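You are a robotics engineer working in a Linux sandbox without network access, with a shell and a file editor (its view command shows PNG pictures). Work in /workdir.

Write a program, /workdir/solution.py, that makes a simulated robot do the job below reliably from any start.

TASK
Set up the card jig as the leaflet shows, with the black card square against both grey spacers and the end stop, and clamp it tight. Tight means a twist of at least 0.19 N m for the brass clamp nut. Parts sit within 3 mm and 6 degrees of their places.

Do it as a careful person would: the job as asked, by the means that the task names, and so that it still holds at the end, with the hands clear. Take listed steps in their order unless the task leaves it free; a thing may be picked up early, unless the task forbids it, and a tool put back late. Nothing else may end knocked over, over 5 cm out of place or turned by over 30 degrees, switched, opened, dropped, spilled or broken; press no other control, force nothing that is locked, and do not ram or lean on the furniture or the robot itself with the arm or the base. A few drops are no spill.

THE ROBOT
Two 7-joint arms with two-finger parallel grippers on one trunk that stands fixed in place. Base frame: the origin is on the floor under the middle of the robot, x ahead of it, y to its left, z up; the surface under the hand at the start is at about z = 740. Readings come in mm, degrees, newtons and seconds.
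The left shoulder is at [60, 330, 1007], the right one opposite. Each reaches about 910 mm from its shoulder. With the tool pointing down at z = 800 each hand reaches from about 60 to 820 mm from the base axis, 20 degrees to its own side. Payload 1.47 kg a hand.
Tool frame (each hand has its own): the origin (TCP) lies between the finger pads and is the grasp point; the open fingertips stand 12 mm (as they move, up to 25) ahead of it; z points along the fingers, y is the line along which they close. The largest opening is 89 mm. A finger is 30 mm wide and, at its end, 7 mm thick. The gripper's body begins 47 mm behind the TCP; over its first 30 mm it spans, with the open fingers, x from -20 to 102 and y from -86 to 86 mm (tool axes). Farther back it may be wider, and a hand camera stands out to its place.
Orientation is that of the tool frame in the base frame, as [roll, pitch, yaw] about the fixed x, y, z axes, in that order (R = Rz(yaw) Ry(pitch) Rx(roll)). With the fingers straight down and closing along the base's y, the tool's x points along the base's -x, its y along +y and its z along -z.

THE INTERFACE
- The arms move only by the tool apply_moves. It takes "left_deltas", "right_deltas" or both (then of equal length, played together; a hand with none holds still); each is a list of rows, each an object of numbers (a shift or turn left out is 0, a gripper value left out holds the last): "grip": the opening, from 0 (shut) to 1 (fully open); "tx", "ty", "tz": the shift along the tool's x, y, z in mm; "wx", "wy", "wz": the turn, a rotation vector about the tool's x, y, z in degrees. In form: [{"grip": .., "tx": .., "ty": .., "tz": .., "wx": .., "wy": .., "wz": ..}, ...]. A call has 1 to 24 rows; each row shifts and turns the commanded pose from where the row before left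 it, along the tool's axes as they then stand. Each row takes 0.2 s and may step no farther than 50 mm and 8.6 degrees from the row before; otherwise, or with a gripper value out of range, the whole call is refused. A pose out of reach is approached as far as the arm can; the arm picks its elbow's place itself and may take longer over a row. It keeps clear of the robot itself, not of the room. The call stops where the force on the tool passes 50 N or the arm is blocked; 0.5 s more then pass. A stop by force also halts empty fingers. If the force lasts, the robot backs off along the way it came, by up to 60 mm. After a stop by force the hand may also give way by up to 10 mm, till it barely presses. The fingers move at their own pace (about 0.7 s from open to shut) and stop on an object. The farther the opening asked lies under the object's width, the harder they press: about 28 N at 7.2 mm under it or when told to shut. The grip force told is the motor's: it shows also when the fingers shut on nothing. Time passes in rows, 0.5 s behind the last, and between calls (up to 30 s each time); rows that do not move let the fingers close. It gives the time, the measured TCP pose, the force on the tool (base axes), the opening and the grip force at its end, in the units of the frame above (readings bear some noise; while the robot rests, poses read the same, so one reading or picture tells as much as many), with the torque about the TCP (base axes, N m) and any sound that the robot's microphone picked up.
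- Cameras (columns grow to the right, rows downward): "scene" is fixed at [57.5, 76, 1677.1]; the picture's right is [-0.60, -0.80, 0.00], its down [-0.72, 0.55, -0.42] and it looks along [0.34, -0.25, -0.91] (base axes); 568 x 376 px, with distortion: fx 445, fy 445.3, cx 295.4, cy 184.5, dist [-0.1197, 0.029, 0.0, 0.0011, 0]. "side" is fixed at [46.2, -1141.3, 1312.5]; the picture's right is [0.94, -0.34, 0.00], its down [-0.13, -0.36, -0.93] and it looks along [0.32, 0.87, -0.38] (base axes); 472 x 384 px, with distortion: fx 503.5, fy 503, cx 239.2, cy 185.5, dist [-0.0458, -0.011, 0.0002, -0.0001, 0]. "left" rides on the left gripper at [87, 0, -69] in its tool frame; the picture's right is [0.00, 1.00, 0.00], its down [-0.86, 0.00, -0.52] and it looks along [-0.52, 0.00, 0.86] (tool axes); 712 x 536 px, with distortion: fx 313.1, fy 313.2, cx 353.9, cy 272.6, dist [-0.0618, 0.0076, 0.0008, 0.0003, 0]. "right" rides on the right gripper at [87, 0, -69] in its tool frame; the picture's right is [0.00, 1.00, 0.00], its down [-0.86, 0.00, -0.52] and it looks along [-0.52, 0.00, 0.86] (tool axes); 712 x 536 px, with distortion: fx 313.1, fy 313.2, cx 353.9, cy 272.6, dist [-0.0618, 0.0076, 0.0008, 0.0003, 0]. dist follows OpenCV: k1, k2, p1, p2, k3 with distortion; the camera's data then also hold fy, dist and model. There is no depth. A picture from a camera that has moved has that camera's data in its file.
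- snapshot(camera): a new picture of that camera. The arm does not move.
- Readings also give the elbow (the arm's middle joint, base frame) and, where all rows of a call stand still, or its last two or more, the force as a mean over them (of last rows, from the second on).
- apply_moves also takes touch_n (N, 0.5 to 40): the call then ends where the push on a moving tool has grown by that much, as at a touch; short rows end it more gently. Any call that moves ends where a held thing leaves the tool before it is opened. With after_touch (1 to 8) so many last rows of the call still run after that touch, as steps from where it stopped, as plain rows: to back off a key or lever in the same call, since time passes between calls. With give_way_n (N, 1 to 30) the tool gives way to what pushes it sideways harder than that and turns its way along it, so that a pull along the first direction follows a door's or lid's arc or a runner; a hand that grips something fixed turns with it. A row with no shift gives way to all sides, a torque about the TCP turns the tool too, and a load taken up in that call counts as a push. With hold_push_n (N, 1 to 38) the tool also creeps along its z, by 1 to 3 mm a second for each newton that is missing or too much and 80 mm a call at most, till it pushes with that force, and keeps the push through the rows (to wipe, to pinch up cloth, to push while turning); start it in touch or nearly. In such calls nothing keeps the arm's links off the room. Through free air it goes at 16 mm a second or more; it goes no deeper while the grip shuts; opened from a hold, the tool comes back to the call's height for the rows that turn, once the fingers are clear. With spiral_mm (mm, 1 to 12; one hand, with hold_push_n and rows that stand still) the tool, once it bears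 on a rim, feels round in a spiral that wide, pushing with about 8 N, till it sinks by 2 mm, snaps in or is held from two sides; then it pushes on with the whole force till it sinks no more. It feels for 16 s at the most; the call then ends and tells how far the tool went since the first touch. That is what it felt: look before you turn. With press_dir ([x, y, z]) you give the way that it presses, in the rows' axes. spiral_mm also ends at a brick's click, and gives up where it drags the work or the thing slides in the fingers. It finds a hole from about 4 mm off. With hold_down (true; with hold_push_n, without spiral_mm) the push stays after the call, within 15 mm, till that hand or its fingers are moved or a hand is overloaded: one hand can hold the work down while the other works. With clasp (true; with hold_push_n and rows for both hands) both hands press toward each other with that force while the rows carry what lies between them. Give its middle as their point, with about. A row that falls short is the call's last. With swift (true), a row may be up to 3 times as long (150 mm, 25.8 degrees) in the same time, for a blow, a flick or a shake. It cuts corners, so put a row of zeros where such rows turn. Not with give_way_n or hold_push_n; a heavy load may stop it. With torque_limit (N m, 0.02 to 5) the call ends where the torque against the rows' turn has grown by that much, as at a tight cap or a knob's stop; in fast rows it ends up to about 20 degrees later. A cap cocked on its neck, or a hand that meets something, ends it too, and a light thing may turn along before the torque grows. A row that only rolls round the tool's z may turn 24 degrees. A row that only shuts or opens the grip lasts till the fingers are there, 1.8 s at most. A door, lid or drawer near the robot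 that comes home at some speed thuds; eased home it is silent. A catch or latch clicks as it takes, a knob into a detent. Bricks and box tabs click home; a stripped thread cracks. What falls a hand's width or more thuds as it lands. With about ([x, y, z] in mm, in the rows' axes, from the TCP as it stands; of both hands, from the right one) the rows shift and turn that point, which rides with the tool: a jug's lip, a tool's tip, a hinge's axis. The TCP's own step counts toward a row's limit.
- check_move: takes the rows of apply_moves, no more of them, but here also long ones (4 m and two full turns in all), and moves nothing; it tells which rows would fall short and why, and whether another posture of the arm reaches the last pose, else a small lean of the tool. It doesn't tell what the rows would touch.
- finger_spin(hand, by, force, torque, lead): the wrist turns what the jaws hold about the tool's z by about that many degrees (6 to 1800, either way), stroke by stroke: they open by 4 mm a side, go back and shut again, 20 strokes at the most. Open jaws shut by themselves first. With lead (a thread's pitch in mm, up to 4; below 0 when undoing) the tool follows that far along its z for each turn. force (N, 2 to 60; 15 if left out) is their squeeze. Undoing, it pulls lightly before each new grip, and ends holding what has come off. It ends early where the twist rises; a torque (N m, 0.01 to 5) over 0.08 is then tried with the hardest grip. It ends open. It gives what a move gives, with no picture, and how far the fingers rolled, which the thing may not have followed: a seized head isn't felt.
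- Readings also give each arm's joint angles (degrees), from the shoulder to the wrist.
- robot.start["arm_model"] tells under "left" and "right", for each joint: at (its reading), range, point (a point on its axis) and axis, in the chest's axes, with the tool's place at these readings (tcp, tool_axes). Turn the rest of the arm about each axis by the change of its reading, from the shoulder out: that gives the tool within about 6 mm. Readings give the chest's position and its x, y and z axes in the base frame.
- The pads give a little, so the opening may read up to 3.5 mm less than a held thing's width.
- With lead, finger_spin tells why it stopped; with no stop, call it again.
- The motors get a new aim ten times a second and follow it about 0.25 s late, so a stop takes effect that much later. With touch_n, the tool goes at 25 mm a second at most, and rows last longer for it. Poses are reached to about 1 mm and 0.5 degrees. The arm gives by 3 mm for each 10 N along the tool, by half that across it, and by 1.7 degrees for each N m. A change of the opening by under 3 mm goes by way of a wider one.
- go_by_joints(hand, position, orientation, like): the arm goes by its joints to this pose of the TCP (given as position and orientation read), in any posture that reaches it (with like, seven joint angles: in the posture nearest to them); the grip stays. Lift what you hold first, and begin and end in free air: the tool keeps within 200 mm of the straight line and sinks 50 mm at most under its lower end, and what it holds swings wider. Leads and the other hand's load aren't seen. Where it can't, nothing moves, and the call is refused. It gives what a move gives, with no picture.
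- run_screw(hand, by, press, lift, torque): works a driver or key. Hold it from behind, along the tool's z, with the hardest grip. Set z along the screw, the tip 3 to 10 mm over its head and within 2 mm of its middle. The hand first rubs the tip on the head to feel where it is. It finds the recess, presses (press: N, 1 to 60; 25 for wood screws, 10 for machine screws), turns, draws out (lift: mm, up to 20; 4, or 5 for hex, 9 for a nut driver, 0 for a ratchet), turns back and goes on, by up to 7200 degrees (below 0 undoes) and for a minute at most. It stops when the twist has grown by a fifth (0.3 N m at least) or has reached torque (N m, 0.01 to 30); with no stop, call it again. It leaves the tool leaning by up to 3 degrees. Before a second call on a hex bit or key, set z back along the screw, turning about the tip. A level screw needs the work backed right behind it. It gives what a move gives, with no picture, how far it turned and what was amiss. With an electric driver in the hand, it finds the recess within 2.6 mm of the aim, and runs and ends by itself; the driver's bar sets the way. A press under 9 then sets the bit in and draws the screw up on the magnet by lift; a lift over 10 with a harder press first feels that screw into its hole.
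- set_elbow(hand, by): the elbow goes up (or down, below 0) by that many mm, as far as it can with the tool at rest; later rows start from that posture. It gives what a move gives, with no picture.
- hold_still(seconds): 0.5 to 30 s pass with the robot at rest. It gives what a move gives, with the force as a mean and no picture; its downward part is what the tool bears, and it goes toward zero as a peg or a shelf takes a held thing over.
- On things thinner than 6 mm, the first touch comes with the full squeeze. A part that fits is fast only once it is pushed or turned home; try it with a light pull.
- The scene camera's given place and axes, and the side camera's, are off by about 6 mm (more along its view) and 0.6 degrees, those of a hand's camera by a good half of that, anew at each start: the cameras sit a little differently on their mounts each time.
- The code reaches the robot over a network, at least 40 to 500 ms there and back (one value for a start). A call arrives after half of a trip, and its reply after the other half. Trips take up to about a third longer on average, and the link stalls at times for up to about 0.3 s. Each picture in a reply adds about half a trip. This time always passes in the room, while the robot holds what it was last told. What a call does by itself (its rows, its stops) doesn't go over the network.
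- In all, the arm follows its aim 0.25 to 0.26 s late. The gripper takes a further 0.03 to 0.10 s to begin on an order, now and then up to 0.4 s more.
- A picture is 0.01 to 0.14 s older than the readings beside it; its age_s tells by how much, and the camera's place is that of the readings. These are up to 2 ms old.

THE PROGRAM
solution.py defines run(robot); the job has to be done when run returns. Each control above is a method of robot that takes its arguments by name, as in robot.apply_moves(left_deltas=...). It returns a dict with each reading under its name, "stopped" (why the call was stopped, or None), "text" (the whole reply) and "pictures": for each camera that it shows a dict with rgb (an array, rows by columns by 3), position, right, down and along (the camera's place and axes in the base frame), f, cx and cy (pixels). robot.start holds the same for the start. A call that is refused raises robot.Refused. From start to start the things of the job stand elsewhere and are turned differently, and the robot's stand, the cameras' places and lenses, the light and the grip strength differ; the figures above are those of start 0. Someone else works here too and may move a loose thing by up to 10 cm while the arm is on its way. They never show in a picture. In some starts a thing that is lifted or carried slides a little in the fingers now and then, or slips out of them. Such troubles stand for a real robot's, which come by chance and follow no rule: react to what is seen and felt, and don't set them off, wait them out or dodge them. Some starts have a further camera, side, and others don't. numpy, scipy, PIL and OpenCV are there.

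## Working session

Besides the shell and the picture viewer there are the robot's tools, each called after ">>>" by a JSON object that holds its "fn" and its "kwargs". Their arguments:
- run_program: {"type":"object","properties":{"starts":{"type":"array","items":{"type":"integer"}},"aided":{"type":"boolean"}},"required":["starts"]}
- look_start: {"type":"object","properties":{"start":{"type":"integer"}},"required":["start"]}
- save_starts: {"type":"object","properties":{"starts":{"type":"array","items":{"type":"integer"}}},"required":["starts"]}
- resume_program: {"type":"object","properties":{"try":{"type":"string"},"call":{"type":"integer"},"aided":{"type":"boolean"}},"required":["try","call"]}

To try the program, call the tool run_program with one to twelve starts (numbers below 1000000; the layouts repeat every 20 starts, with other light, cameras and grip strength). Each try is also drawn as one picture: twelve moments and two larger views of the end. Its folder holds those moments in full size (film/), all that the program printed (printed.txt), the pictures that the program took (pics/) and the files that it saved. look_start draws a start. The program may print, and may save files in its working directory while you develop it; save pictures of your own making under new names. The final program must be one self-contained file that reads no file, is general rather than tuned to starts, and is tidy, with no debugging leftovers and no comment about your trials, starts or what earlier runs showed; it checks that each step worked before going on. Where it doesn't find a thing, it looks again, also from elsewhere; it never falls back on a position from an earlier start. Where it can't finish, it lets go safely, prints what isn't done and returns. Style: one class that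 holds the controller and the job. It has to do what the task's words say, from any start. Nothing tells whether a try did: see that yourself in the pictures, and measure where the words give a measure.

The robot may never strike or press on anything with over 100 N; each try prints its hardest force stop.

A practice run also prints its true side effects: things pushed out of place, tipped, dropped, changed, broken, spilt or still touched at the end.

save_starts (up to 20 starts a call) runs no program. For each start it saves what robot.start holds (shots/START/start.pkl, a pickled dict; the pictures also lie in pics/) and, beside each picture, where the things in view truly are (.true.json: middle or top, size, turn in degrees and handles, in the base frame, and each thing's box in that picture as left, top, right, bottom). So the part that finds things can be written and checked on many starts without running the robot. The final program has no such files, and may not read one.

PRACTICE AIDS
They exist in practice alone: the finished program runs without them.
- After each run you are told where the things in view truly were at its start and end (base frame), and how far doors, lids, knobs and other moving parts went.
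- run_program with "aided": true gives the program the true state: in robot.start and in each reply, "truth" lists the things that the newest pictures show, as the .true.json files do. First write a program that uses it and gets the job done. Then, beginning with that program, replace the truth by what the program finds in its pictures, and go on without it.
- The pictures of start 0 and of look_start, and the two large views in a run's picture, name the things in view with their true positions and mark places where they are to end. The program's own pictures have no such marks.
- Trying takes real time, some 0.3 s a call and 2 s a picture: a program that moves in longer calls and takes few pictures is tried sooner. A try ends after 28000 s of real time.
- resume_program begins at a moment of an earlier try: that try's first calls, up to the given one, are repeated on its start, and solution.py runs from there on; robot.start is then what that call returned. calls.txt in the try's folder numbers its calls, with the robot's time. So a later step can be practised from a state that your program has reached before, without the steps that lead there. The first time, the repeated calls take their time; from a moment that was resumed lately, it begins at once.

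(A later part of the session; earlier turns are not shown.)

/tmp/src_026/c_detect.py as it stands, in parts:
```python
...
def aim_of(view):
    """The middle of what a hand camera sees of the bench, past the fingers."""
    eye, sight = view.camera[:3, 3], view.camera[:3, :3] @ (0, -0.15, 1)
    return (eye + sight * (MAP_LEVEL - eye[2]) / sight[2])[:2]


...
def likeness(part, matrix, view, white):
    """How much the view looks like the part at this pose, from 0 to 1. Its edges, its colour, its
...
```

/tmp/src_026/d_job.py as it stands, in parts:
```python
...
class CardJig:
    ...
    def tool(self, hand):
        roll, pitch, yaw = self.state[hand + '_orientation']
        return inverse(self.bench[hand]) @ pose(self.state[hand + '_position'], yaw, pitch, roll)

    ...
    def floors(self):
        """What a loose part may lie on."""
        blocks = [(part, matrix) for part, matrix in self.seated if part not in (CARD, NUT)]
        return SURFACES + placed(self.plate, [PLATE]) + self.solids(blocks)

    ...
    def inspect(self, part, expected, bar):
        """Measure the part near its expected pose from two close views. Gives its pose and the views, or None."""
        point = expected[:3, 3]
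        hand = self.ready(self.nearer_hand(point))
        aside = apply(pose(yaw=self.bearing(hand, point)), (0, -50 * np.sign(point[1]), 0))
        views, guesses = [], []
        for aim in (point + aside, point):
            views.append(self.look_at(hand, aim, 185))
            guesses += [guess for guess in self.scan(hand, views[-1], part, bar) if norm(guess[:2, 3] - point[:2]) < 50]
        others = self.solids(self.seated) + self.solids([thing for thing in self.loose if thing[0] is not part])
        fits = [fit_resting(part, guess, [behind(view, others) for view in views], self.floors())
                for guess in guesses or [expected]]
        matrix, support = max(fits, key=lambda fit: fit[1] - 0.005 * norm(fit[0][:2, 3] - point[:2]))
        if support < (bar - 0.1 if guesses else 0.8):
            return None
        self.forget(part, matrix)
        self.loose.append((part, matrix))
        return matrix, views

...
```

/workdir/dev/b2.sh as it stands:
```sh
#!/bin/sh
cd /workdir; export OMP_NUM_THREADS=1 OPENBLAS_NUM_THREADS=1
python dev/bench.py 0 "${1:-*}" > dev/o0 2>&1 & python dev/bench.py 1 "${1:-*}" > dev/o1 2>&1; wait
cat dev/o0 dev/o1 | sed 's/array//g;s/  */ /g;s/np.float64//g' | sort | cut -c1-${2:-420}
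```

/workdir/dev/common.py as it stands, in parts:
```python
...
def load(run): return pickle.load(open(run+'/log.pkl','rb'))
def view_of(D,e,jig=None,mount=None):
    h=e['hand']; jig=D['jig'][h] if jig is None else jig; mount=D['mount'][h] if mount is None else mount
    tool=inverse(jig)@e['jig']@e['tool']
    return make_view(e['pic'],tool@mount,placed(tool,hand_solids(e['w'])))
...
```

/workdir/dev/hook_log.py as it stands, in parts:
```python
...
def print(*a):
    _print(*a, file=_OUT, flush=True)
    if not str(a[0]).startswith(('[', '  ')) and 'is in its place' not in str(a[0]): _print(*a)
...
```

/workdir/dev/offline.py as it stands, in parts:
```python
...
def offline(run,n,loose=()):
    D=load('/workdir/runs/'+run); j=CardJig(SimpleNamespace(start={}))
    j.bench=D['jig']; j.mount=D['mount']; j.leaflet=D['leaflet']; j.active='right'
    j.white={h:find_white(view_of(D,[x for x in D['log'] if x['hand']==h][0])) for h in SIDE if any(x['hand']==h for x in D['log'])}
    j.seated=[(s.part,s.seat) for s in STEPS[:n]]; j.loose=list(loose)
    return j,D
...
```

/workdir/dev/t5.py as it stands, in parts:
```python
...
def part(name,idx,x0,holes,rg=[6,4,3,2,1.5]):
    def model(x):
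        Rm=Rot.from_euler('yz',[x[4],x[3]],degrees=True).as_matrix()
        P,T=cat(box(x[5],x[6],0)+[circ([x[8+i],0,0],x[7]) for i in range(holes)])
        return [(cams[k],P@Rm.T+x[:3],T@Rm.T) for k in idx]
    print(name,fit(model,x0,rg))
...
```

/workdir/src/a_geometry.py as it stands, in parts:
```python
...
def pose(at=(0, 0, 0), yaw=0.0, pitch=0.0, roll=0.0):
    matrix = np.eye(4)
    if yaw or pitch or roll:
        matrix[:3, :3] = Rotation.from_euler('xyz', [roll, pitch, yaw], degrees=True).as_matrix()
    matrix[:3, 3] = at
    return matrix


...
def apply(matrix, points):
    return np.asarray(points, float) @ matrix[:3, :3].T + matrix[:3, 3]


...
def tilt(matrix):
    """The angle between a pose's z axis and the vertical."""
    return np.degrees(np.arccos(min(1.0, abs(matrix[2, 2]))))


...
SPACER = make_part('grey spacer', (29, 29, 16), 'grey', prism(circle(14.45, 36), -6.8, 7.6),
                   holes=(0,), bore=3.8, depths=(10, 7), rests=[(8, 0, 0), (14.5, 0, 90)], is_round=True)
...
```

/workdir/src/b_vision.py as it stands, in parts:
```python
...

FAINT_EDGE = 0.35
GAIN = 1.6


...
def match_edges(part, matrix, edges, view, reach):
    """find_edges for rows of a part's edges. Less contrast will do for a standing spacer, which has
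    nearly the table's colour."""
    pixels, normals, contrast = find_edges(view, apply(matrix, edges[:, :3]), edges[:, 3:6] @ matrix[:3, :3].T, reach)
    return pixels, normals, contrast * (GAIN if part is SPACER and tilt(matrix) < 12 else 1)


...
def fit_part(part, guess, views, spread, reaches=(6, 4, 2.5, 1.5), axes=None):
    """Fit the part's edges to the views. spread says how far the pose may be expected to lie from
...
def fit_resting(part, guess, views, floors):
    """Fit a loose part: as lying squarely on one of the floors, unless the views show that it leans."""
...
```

```bash
cd /workdir; cat dev/offline.py; cat dev/l.sh; cat dev/hook_log.py; dev/l.sh 026_start142 150 | head -50
```

```text
exec(open('/workdir/dev/common.py').read()); exec(open('/workdir/src/d_job.py').read())
def f6(m): return np.r_[m[:3,3],Rotation.from_matrix(m[:3,:3]).as_euler('xyz',degrees=True)].round(1)
def offline(run,n,loose=()):
    D=load('/workdir/runs/'+run); j=CardJig(SimpleNamespace(start={}))
    j.bench=D['jig']; j.mount=D['mount']; j.leaflet=D['leaflet']; j.active='right'
    j.white={h:find_white(view_of(D,[x for x in D['log'] if x['hand']==h][0])) for h in SIDE if any(x['hand']==h for x in D['log'])}
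    j.seated=[(s.part,s.seat) for s in STEPS[:n]]; j.loose=list(loose)
    return j,D
def show(h): print({k:(f6(v) if isinstance(v,np.ndarray) else getattr(v,'name',v)) for k,v in vars(h).items()})
#!/bin/sh
grep -v "< scan\|fit measure_hold\|is_seated.*False\|   plate \|changed by as mu\|< let_go" /workdir/runs/$1/log.txt | sed 's/  */ /g' | cut -c1-${2:-210}


# ---- dev logging
import pickle as _pk, inspect as _ins, time as _time
np.set_printoptions(suppress=True, precision=1, linewidth=220)
_LOG = []; _J = []
_OUT = open('log.txt', 'w'); _print = print; _LAST = ['']
def print(*a):
    _print(*a, file=_OUT, flush=True)
    if not str(a[0]).startswith(('[', '  ')) and 'is in its place' not in str(a[0]): _print(*a)
_PN = {'end stop': STOP, 'toe clamp': CLAMP, 'brass clamp nut': NUT, 'riser block': RISER, 'metal card': CARD, 'grey spacer': SPACER}
def _f(x):
    if isinstance(x, Part): return x.name
    if isinstance(x, np.ndarray) and x.shape == (4, 4):
        return str(np.r_[x[:3, 3], Rotation.from_matrix(x[:3, :3]).as_euler('xyz', degrees=True)])
    if isinstance(x, SimpleNamespace):
        if hasattr(x, 'image'): return 'view'
        if hasattr(x, 'seat'): return 'step ' + x.part.name
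        return '{' + ' '.join(f'{k}={_f(v)}' for k, v in vars(x).items()) + '}'
    if isinstance(x, (float, np.floating)): return f'{x:.2f}'
    if isinstance(x, (list, tuple)):
        return '(' + ', '.join(_f(v) for v in x[:8]) + (f'..{len(x)}' if len(x) > 8 else '') + ')'
    return str(x)
def _say(*a):
    j = _J[0]
    print(f"[{j.state['time_s']:.0f} c{j.robot.n}]", *[_f(x) for x in a])
class _Spy:
    def __init__(s, r): s._r = r; s.n = 0; s.start = r.start; s.Refused = r.Refused; s.truth = r.start.get('truth')
    def __getattr__(s, k):
        f = getattr(s._r, k)
        def g(**kw):
            r = f(**kw); s.n += 1
            if k == 'snapshot': s.truth = r.get('truth'); s.pic = r['pictures'][kw['camera']]
            else:
                if k == 'go_by_joints': print('      call', s.n, k, kw['hand'], _J[0].state[kw['hand'] + '_joint angles'], '->', r[kw['hand'] + '_joint angles'])
                extra = {a: (b[:70] if isinstance(b, str) else b) for a, b in r.items() if not a.startswith(("stopped in", 'left', 'right', 'chest', 'truth', 'text', 'time', 'pictures')) and b}
                extra.update({a: b for a, b in r.items() if 'short' in a})
                if extra:
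                    h = _J[0].active or 'right'
                    print(f'      call {s.n} {k}', [f.function for f in _ins.stack()[2:5]], extra, 'F', r[h + '_contact_force'], 'w', r[h + '_width'])
            return r
        return g
_look = CardJig.look
def _look2(self, hand):
    v = _look(self, hand)
    _LOG.append(dict(hand=hand, call=self.robot.n, by=[f.function for f in _ins.stack()[1:5]], pic=self.robot.pic, truth=self.robot.truth, tool=self.tool(hand), jig=self.bench[hand].copy(),
                     mount=self.mount[hand].copy(), w=self.opening(hand), cal=hand in self.white, nseated=len(self.seated),
                     plate=self.plate.copy(), load=(self.load.part.name, self.load.held.copy()) if self.load else None))
    return v
CardJig.look = _look2
def _wrap(name, args=slice(0, 0), pre=False, post=None):
    f = getattr(CardJig, name)
    def g(self, *a, **k):
        if pre: _say('>', name, *a[args])
        r = f(self, *a, **k)
        _say('<', name, *(() if pre else a[args]), '->', r, *(post(self, *a) if post else ()))
        return r
    setattr(CardJig, name, g)
_wrap('plan', slice(1, 4, 2)); _wrap('inspect', slice(0, 2)); _wrap('take', post=lambda s, h, *a: ('held', h.held, 'w', s.opening(h.hand)))
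_wrap('measure_hold', post=lambda s, v: (s.load.held, 'pic', len(_LOG) - 1)); _wrap('let_go'); _wrap('push_on_pins', post=lambda s, st: (s.tool(s.load.hand) @ s.load.held,))
_wrap('lay_card', post=lambda s, st: (s.tool(s.load.hand) @ s.load.held,)); _wrap('rearrange', slice(0, 2), True); _wrap('give_up_hold', pre=True)
_wrap('scan', post=lambda s, *a: ('pic', len(_LOG) - 1, [(p.name[-6:], m[:3, 3]) for p, m in s.loose]))
_wrap('is_seated', slice(0, 2)); _wrap('tighten', post=lambda s: (s.seated[-1],))
_travel = CardJig.travel
def _travel2(self, hand, goal, opening=None):
    r = _travel(self, hand, goal, opening)
    if not r: _say('!! travel failed', hand, goal, 'at', self.tool(hand), self.state[hand + '_joint angles'], 'stretch', self.stretch(hand, goal), 'wrist', self.wrist_turn(hand, goal))
    return r
CardJig.travel = _travel2
_fit = fit_part
def fit_part(part, guess, views, *a, **k):
    m, s = _fit(part, guess, views, *a, **k)
    fr = _ins.currentframe().f_back; by = fr.f_code.co_name
    if by.startswith('<'): by = fr.f_back.f_code.co_name
    if by in ('take', 'place', 'measure_gaps', 'measure_hold', 'tighten', 'confirm'): _say('   fit', by, part, m, s, 'moved', step_of(inverse(guess) @ m), 'pic', len(_LOG) - 1)
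    return m, s
_gaps = card_gaps
def card_gaps(*a):
    r = _gaps(*a); _say('   gaps', r); return r
_cal = fit_plate
def fit_plate(*a, **k):
    r = _cal(*a, **k); _say('   calibrate' if k else '   plate', r if k else r[1:]); return r
_leaf = find_leaflet
def find_leaflet(*a):
    r = _leaf(*a); _say('   leaflet', r[0][0]); return r
def _summary(job):
    return f'SUMMARY seated {len(job.seated)} plate {_f(job.plate)}'
def run(robot):
    job = CardJig(_Spy(robot)); _J.append(job); t0 = _time.time()
    try: job.run()
    finally:
        _say('end; real', _time.time() - t0, 'cpu', _time.process_time(), 'pictures', len(_LOG))
        print(_summary(job))
        _pk.dump(dict(log=_LOG, jig=job.bench, mount=job.mount, leaflet=job.leaflet), open('log.pkl', 'wb'))
_wrap('slide_card', slice(0, 4), True); _wrap('push_clear', slice(0, 2), True)
 call 2 go_by_joints right [83.2, -27.3, -48.7, 117.6, -20.5, 81.7, -139.0] -> [17.3, -2.8, 27.1, 115.8, 1.5, 66.8, -141.1]
[25 c17] calibrate ([ 1. 0.1 -1.1 0.2 -0.1 0.1], [ 12.5 -19.6 -0.3 0. 0. -0. ], 1.00)
[25 c17] leaflet [326.9 -2.8 66.2 0. 29.7 -0.1]
 call 20 go_by_joints left [47.8, -51.9, -31.4, 136.9, -24.3, 90.7, -111.2] -> [20.8, -3.2, 29.1, 116.4, 1.8, 66.3, -141.4]
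[77 c35] calibrate ([-0.3 -2.1 -6.6 0.4 -0. -0.1], [0.2 0.2 0.1 0. 0. 0.2], 0.99)
[110 c41] < inspect riser block [108.1 141.6 -9.6 9.1 -2.9 107.3] -> ([107.7 141.2 -9. 8.8 -2.9 107.3], (view, view))
[110 c41] < plan [107.7 141.2 -9. 8.8 -2.9 107.3] seating -> {part=riser block hand=left room=7 held=[ -0. -0. 15.9 -172. 0. 90. ] across=72.00 cost=1
[117 c43] fit take riser block [108. 141.2 -8.7 9.3 -2.6 107.2] 0.87 moved [-0.1 -0.2 -0. 0. -0. -0.1] pic 12
[125 c47] < take -> True held [ 0.3 0. 15.8 -172.2 -0. 90. ] w 72.10
[136 c52] < measure_hold -> True [ 0.1 0.2 15.4 -172.9 0. 89.9] pic 13
[142 c56] < push_on_pins -> True [-2.3 6.6 6. -0.1 -0. -0.2]
[146 c59] fit place riser block [-2.5 7. 5.9 -0.1 0. -0. ] 0.99 moved [-0.2 0.4 -0.1 0. 0. 0.2] pic 14
[146 c59] < is_seated step riser block [-2.5 7. 5.9 -0.1 0. -0. ] -> True
The riser block is in its place.
[165 c66] < inspect grey spacer [138. 237.7 -10.9 0. -0. 0.2] -> ([138.3 237.2 -12. -0. 0. 0.3], (view, view))
[165 c66] < plan [138.3 237.2 -12. -0. 0. 0.3] seating -> {part=grey spacer hand=left room=7 held=[ 3.5 0. 22.7 180. 0. 180. ] across=29.00 cost=1.75 
[176 c68] fit take grey spacer [138.3 237.2 -12. -0. -0. -0.5] 0.00 moved [0. 0. 0. 0. 0. 0.] pic 17
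[176 c68] < take -> False held [ 3.5 0. 22.7 180. 0. 180. ] w 42.70
[186 c74] < inspect grey spacer [138.3 237.2 -12. -0. 0. 0.3] -> None
[213 c83] < inspect grey spacer [131.4 161.8 -16.1 -8.8 4.5 1.9] -> ([131.2 163.6 -12. -0. -0. 1.9], (view, view))
[213 c83] < plan [131.2 163.6 -12. -0. -0. 1.9] seating -> {part=grey spacer hand=left room=7 held=[ 3.5 0. 22.7 180. 0. 180. ] across=29.00 cost=1.75
[221 c85] fit take grey spacer [131.2 164.2 -12. 0. -0. 2.4] 0.71 moved [-0. 0.2 0. 0. -0. -0. ] pic 23
[227 c89] < take -> True held [ 3.4 0. 23.1 180. 0.2 179.9] w 28.90
[232 c92] < measure_hold -> True [ 3.6 0.1 22.3 -180. 0.6 179.9] pic 24
[241 c99] < push_on_pins -> True [26. 48.7 8.6 -0.2 -0. 75.2]
[244 c102] fit place grey spacer [25.8 48.8 8.3 -0.1 -0.2 75.2] 0.77 moved [ 0.1 0.1 0.3 0.1 -0.1 -0. ] pic 25
[244 c102] < is_seated step grey spacer [25.8 48.8 8.3 -0.1 -0.2 75.2] -> True
The grey spacer is in its place.
[256 c108] < inspect grey spacer [126.9 328.3 -12.2 0. 0. 0.4] -> None
 call 116 go_by_joints right [5.7, -40.3, -17.5, 136.3, -10.9, 83.1, -127.6] -> [17.0, -2.7, 24.8, 115.9, 0.8, 66.7, -140.2]
 call 124 go_by_joints left [8.3, -41.8, -5.7, 138.6, -4.0, 83.1, -135.7] -> [22.4, -2.9, 27.7, 116.0, 1.5, 66.6, -141.3]
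[340 c133] < inspect grey spacer [-26.1 360. 2.8 93. 0.2 -90.2] -> None
 call 135 go_by_joints left [-3.5, -20.8, 1.6, 130.3, 4.7, 81.7, -162.3] -> [20.2, -3.3, 29.6, 116.4, 1.8, 66.3, -141.6]
 call 140 go_by_joints left [-5.6, -30.1, -1.1, 138.7, 8.9, 78.5, -127.9] -> [20.2, -3.0, 29.5, 116.2, 1.6, 66.6, -120.3]
[378 c146] < inspect grey spacer [127.9 328.7 -12.3 0. 0. -0.2] -> None
 call 151 go_by_joints right [-14.0, -38.7, -3.5, 136.8, -2.0, 82.0, -137.7] -> [16.6, -2.5, 25.1, 115.7, 0.8, 66.9, -140.4]
 call 163 go_by_joints left [-16.1, -7.3, -2.3, 119.6, 12.1, 70.9, -108.3] -> [17.9, -3.3, 31.8, 116.4, 2.0, 66.2, -99.7]
[456 c169] < inspect grey spacer [ 129.7 326.6 -12.7 15.5 -6.7 -103.3] -> None
[490 c181] < inspect grey spacer [128. 328.5 -12.4 1.7 -0.3 -0.4] -> ([128.9 327.7 -13.4 -4.7 -5.3 -0.4], (view, view))
[490 c181] < plan [128.9 327.7 -13.4 -4.7 -5.3 -0.4] seating -> {part=grey spacer hand=left room=7 held=[ 3.5 0. 22.7 180. -0. 135. ] across=29.00 cos
[515 c186] fit take grey spacer [128. 328.2 -12.1 0. 0. 1.3] 0.94 moved [ 0. 0.1 0. 0. 0. -0.1] pic 48
[521 c189] < take -> True held [ 3.1 0. 22.8 -180. -0. 134.8] w 28.30
[531 c194] < measure_hold -> True [ 2.6 0.2 23.1 180. 0. 134.8] pic 49
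[536 c197] < push_on_pins -> True [-30.6 48.9 7.5 -0. -0. 135.3]
[540 c200] fit place grey spacer [-30.7 48.3 7.9 -0.1 -0.2 135.4] 0.79 moved [-0.3 0.5 -0.1 -0. -0.1 0.1] pic 50
[540 c200] < is_seated step grey spacer [-30.7 48.3 7.9 -0.1 -0.2 135.4] -> True
The grey spacer is in its place.
 call 203 go_by_joints right [-9.8, -38.3, -6.3, 136.2, -4.0, 82.3, -135.6] -> [20.4, -2.8, 21.0, 116.1, 1.3, 66.5, -140.9]
[561 c209] < inspect end stop [ 3.3 -149.5 -2.7 0. -0. 106.9] -> ([ 3.5 -149.6 -2. -0. -0. 106.7], (view, view))
[561 c209] < plan [ 3.5 -149.6 -2. -0. -0. 106.7] seating -> {part=end stop hand=left room=7 held=[ 10.5 0. 22.9 180. 0. 90. ] across=48.00 cost=10.83
```

```bash
cd /workdir; cat dev/t52.py; echo ---; cat dev/t53.py; echo ---; cat dev/bench.py; cat dev/hook_drop.py
```

```text
exec(open('/workdir/dev/offline.py').read())
import re
j,D=offline('023_start117',6)
txt=open('/workdir/runs/023_start117/log.txt').read()
m=re.search(r'< inspect brass nut \[.*\] -> \(\[(.*?)\]',txt); v=np.array(m.group(1).split(),float); M=pose(v[:3],v[5],v[4],v[3]); j.loose=[(NUT,M)]
h=j.plan(NUT,M,j.free_places(NUT,nearest_rest(NUT,M),M),'moving'); print(v); show(h) if h else print(None)
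---
exec(open('/workdir/dev/offline.py').read())
ims=[];labs=[]
for run,idx,c in (('026_start149',(15,16,19,20),(127.9,180.1,-12)),('026_start142',(26,27,36,37),(128,328.2,-12))):
    D=load('/workdir/runs/'+run)
    for dots in (False,True):
      for i in idx:
        e=D['log'][i]; v=view_of(D,e); m,s=fit_part(SPACER,pose(c),[v],(1,1,.2,.05,.05,1))
        if dots: print(run,i,f6(m),s)
        ims.append(crop(v,m,SPACER,half=30,n=330,dots=dots)); labs.append(i)
montage(ims,'/workdir/dev/o.png',4,1.0,labs)
---
# bench.py half|all [pattern]: detector on the saved cases
import os
exec(open('/workdir/dev/common.py').read())
files=sorted(glob.glob('/workdir/dev/bench/'+(sys.argv[2] if len(sys.argv)>2 else '*')+'.pkl'))
if sys.argv[1]!='all': files=files[int(sys.argv[1])::2]
res={}; T=0
for f in files:
    c=pickle.load(open(f,'rb')); part=PN[c['name']]; v=make_view(c['pic'],c['camera'],c['blind'])
    seated=[s for st in STEPS[:c['nseated']] for s in placed(c['plate']@st.seat,st.part.solids)]
    t0=time.time()
    found=survey([part],part,v,c['white'],0.9*v.camera[2,3],SURFACES+placed(c['plate'],[PLATE])+seated[:1],POSTS+NEIGHBOURS+c['leaflet']+seated,float(os.environ.get('BAR',0.7)))
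    T+=time.time()-t0
    hit=[any(norm(m[:2,3]-t[0][:2])<7 and abs((np.degrees(np.arccos(np.clip(m[2,2],-1,1)))-t[1]) if part is NUT else tilt(m)-min(t[1],180-t[1]))<(25 if part is NUT else 17) for p,m in found) for t in c['vis']]
    false=[m for p,m in found if not any(norm(m[:2,3]-t[0][:2])<7 and abs((np.degrees(np.arccos(np.clip(m[2,2],-1,1)))-t[1]) if part is NUT else tilt(m)-min(t[1],180-t[1]))<(25 if part is NUT else 17) for t in c['all'])]
    r=res.setdefault((c['name'],c['odd']),[0,0,0]); r[0]+=sum(hit); r[1]+=len(hit); r[2]+=len(false)
    if not all(hit) or false: print(f.split('/')[-1][:-4],'MISS' if not all(hit) else '',[(t[0].round(),t[1]) for t,h in zip(c['vis'],hit) if not h],'FALSE' if false else '',[(m[:3,3].round(),round(np.degrees(np.arccos(np.clip(m[2,2],-1,1))))) for m in false],flush=True)
print(res,round(T/len(files),1),'s')


# ---- dev: let each part go once, at a random moment of its carry
_rng = np.random.default_rng()
_DROP = {'left': {}, 'which': (STOP, CARD, CLAMP, NUT), 'count': {5: 2, 6: 2}}
_send = CardJig.send
def _send2(self, hand, rows, **options):
    by = [f.function for f in _ins.stack()[1:9]]
    key = len(self.seated)
    if self.load and 'carry' in by and 'set_down' not in by and (_DROP['which'] is None or self.load.part in _DROP['which']):
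        left = _DROP['left'].setdefault(key, int(_rng.integers(3, 17)))
        if left is not None and left < len(rows):
            _DROP['count'][key] = _DROP['count'].get(key, 1) - 1
            _DROP['left'][key] = int(_rng.integers(3, 17)) if _DROP['count'][key] else None
            rows = [dict(r) for r in rows[:left + 3]]
            rows[left]['grip'] = min(1.0, (self.load.across + 12) / FULL_OPENING)
            _send(self, hand, rows, **options)
            _say('DROPPED', self.load.part, self.tool(hand) @ self.load.held)
            _send(self, hand, [{'grip': 0.0}])
            return False
        if left is not None: _DROP['left'][key] = left - len(rows)
    return _send(self, hand, rows, **options)
CardJig.send = _send2
```

```bash
cd /workdir; cat > dev/t57.py <<'E'
exec(open('/workdir/dev/offline.py').read())
for run in ('026_start142','026_start149','026_start150'):
    j,D=offline(run,1)
    L=D['log']
    for i,e in enumerate(L[:-1]):
        if e['by'][:2]==['look_at','inspect'] and L[i+1]['by'][:2]==['look_at','inspect'] and e['nseated'] in (1,2) and L[i-1]['by'][:2]!=['look_at','inspect']:
            vs=[view_of(D,x) for x in L[i:i+2]]; h=e['hand']
            T=[apply(inverse(D['jig'][h]),t['centre']) for t in L[i+1]['truth'] if t['name']=='grey spacer']
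            T=[c for c in T if norm(c[:2]-aim_of(vs[1]))<50 and c[2]<0]
            if not T: print(run,i,'no spacer'); continue
            out=[]
            for GAIN in (1,1.8,2.4):
                m,s=fit_resting(SPACER,pose(T[0]),vs,j.floors())
                li=[likeness(SPACER,fit_part(SPACER,m,[v],(4,4,2,.3,.3,6))[0],v,j.white[h]) for v in vs]
                out.append((round(s,2),round(tilt(m),1),np.round(li,2)))
            print(run,i,T[0].round(),out)
E
python dev/t57.py | sed 's/np.float64//g;s/array//g'
```

```text
026_start142 15 [138. 238. -12.] [(np.float32(0.63), (0.0), ([0.61, 0.73], dtype=float32)), (np.float32(0.8), (2.1), ([0.81, 0.8 ], dtype=float32)), (np.float32(0.83), (2.1), ([0.83, 0.85], dtype=float32))]
026_start142 18 no spacer
026_start142 21 [131. 164. -12.] [(np.float32(0.66), (0.0), ([0.67, 0.73], dtype=float32)), (np.float32(0.84), (3.0), ([0.76, 0.94], dtype=float32)), (np.float32(0.86), (3.0), ([0.77, 0.94], dtype=float32))]
026_start142 26 [127. 328. -12.] [(np.float32(0.63), (0.0), ([0.67, 0.66], dtype=float32)), (np.float32(0.71), (0.0), ([0.72, 0.87], dtype=float32)), (np.float32(0.75), (0.0), ([0.73, 0.89], dtype=float32))]
026_start142 33 no spacer
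026_start142 36 [127. 328. -12.] [(np.float32(0.63), (0.0), ([0.68, 0.65], dtype=float32)), (np.float32(0.74), (0.0), ([0.78, 0.8 ], dtype=float32)), (np.float32(0.78), (0.0), ([0.79, 0.82], dtype=float32))]
026_start142 42 [127. 328. -12.] [(np.float32(0.59), (0.0), ([0.69, 0.61], dtype=float32)), (np.float32(0.61), (0.0), ([0.8 , 0.76], dtype=float32)), (np.float32(0.62), (0.0), ([0.84, 0.79], dtype=float32))]
026_start142 46 [127. 328. -12.] [(np.float32(0.64), (0.0), ([0.67, 0.72], dtype=float32)), (np.float32(0.73), (0.0), ([0.75, 0.89], dtype=float32)), (np.float32(0.75), (0.0), ([0.76, 0.9 ], dtype=float32))]
026_start149 15 [141. 231. -12.] [(np.float32(0.79), (0.0), ([0.94, 0.78], dtype=float32)), (np.float32(0.85), (0.0), ([0.96, 0.91], dtype=float32)), (np.float32(0.86), (0.0), ([0.96, 0.92], dtype=float32))]
026_start149 19 [141. 231. -12.] [(np.float32(0.78), (0.0), ([0.94, 0.65], dtype=float32)), (np.float32(0.82), (0.0), ([0.96, 0.8 ], dtype=float32)), (np.float32(0.83), (0.0), ([0.96, 0.82], dtype=float32))]
026_start149 23 [128. 181. -12.] [(np.float32(0.62), (0.0), ([0.65, 0.61], dtype=float32)), (np.float32(0.74), (0.0), ([0.78, 0.73], dtype=float32)), (np.float32(0.76), (0.0), ([0.81, 0.74], dtype=float32))]
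026_start149 26 [141. 231. -12.] [(np.float32(0.77), (0.0), ([0.95, 0.69], dtype=float32)), (np.float32(0.83), (0.0), ([0.96, 0.83], dtype=float32)), (np.float32(0.83), (0.0), ([0.96, 0.86], dtype=float32))]
026_start149 32 [141. 231. -12.] [(np.float32(0.65), (0.0), ([0.8 , 0.53], dtype=float32)), (np.float32(0.74), (0.0), ([0.93, 0.63], dtype=float32)), (np.float32(0.74), (0.0), ([0.94, 0.65], dtype=float32))]
026_start150 16 [142. 252. -12.] [(np.float32(0.84), (0.0), ([0.94, 0.89], dtype=float32)), (np.float32(0.84), (0.0), ([0.99, 0.88], dtype=float32)), (np.float32(0.84), (0.0), ([0.99, 0.88], dtype=float32))]
026_start150 19 no spacer
026_start150 22 [138. 239. -12.] [(np.float32(0.82), (0.0), ([0.79, 0.8 ], dtype=float32)), (np.float32(0.86), (0.0), ([0.89, 0.84], dtype=float32)), (np.float32(0.87), (0.0), ([0.89, 0.85], dtype=float32))]
026_start150 25 no spacer
026_start150 28 [202. 234. -12.] [(np.float32(0.92), (0.0), ([0.92, 0.92], dtype=float32)), (np.float32(0.97), (0.0), ([0.97, 0.96], dtype=float32)), (np.float32(0.97), (0.0), ([0.97, 0.96], dtype=float32))]
026_start150 33 [134. 369. -12.] [(np.float32(0.81), (0.0), ([0.92, 0.84], dtype=float32)), (np.float32(0.85), (0.0), ([0.95, 0.89], dtype=float32)), (np.float32(0.86), (0.0), ([0.95, 0.89], dtype=float32))]
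```

```bash
cd /workdir; sed -i 's/^GAIN = 1.6/GAIN = 2.0/' src/b_vision.py; cat > dev/t58.py <<'E'
exec(open('/workdir/dev/offline.py').read())
R={1:[],2:[]}; H={1:[],2:[]}
for r in sorted(glob.glob('/workdir/runs/026_*')):
    D=load(r)
    for i,e in enumerate(D['log']):
        h=e['hand']; v=None
        if e['by'][:2]==['look_at','measure_gaps']:
            v=view_of(D,e)
            for t in e['truth']:
                if t['name']=='grey spacer':
                    c=apply(inverse(D['jig'][h]),t['centre'])
                    for GAIN in (1,2):
                        m,s=fit_part(SPACER,pose((*c[:2].round(),8)),[v],(3,3,.2,.1,.1,3),(10,6,3,1.5)); R[GAIN].append([*m[:2,3],s])
        if e['load'] and e['load'][0]=='grey spacer' and e['by'][0]=='carry':
            v=view_of(D,e); tool=inverse(D['jig'][h])@e['jig']@e['tool']
            for GAIN in (1,2):
                m,s=fit_part(SPACER,tool@e['load'][1],[v],(3,.7,1.5,.3,2.5,.3),axes=tool); H[GAIN].append([*m[:3,3],s])
for X in (R,H):
    a,b=np.array(X[1]),np.array(X[2]); print(len(a),'diff mean',(b-a).mean(0),'max',np.abs(b-a).max(0),'sup',a[:,-1].min(),b[:,-1].min())
E
python dev/t58.py; ls dev/bench | grep -c spacer
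```

```text
96 diff mean [-0.   -0.    0.03] max [0.04 0.05 0.14] sup 0.5536529421806335 0.6305699348449707
24 diff mean [0.   0.   0.   0.04] max [0.02 0.04 0.04 0.1 ] sup 0.5108290910720825 0.5406563878059387
37
```

```bash
cd /workdir; timeout 560 sh dev/b2.sh '*spacer*'
```

```text
019_start63_027_spacer MISS [(([124., 166., -5.]), 90)] []
019_start67_039_spacer MISS [(([145., 323., -13.]), 0)] FALSE [(([146., 321., -13.]), 18)]
{('grey spacer', False): [12, 12, 0], ('grey spacer', True): [11, 12, 0]} 5.2 s
{('grey spacer', False): [5, 6, 1], ('grey spacer', True): [14, 14, 0]} 5.7 s
```

```bash
cd /workdir; python - <<'E'
p='src/b_vision.py'; s=open(p).read()
s=s.replace("FAINT_EDGE = 0.35\nGAIN = 2.0\n","FAINT_EDGE = 0.35\n")
s=s.replace('''    """find_edges for rows of a part's edges. Less contrast will do for a standing spacer, which has
    nearly the table's colour."""''','''    """Search the picture for these edges of a part. Half the contrast will do for a standing spacer,
    which has nearly the table's colour."""''')
s=s.replace("(GAIN if part is SPACER","(2 if part is SPACER")
open(p,'w').write(s)
p='src/d_job.py'; s=open(p).read()
s=s.replace("if support < (bar - 0.1 if guesses else 0.8):","if support < (0.8 * bar if guesses else 0.8):")
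open(p,'w').write(s)
E
sh dev/build.sh log; rm -rf /tmp/src_027; cp -r src /tmp/src_027; rm /tmp/spacers.pkl; df -h /workdir /tmp | cat; du -sh runs
```

```text
Filesystem      Size  Used Avail Use% Mounted on
/dev/vda        252G   12G   70G  15% /
/dev/vda        252G   12G   70G  15% /
9.6G	runs
```

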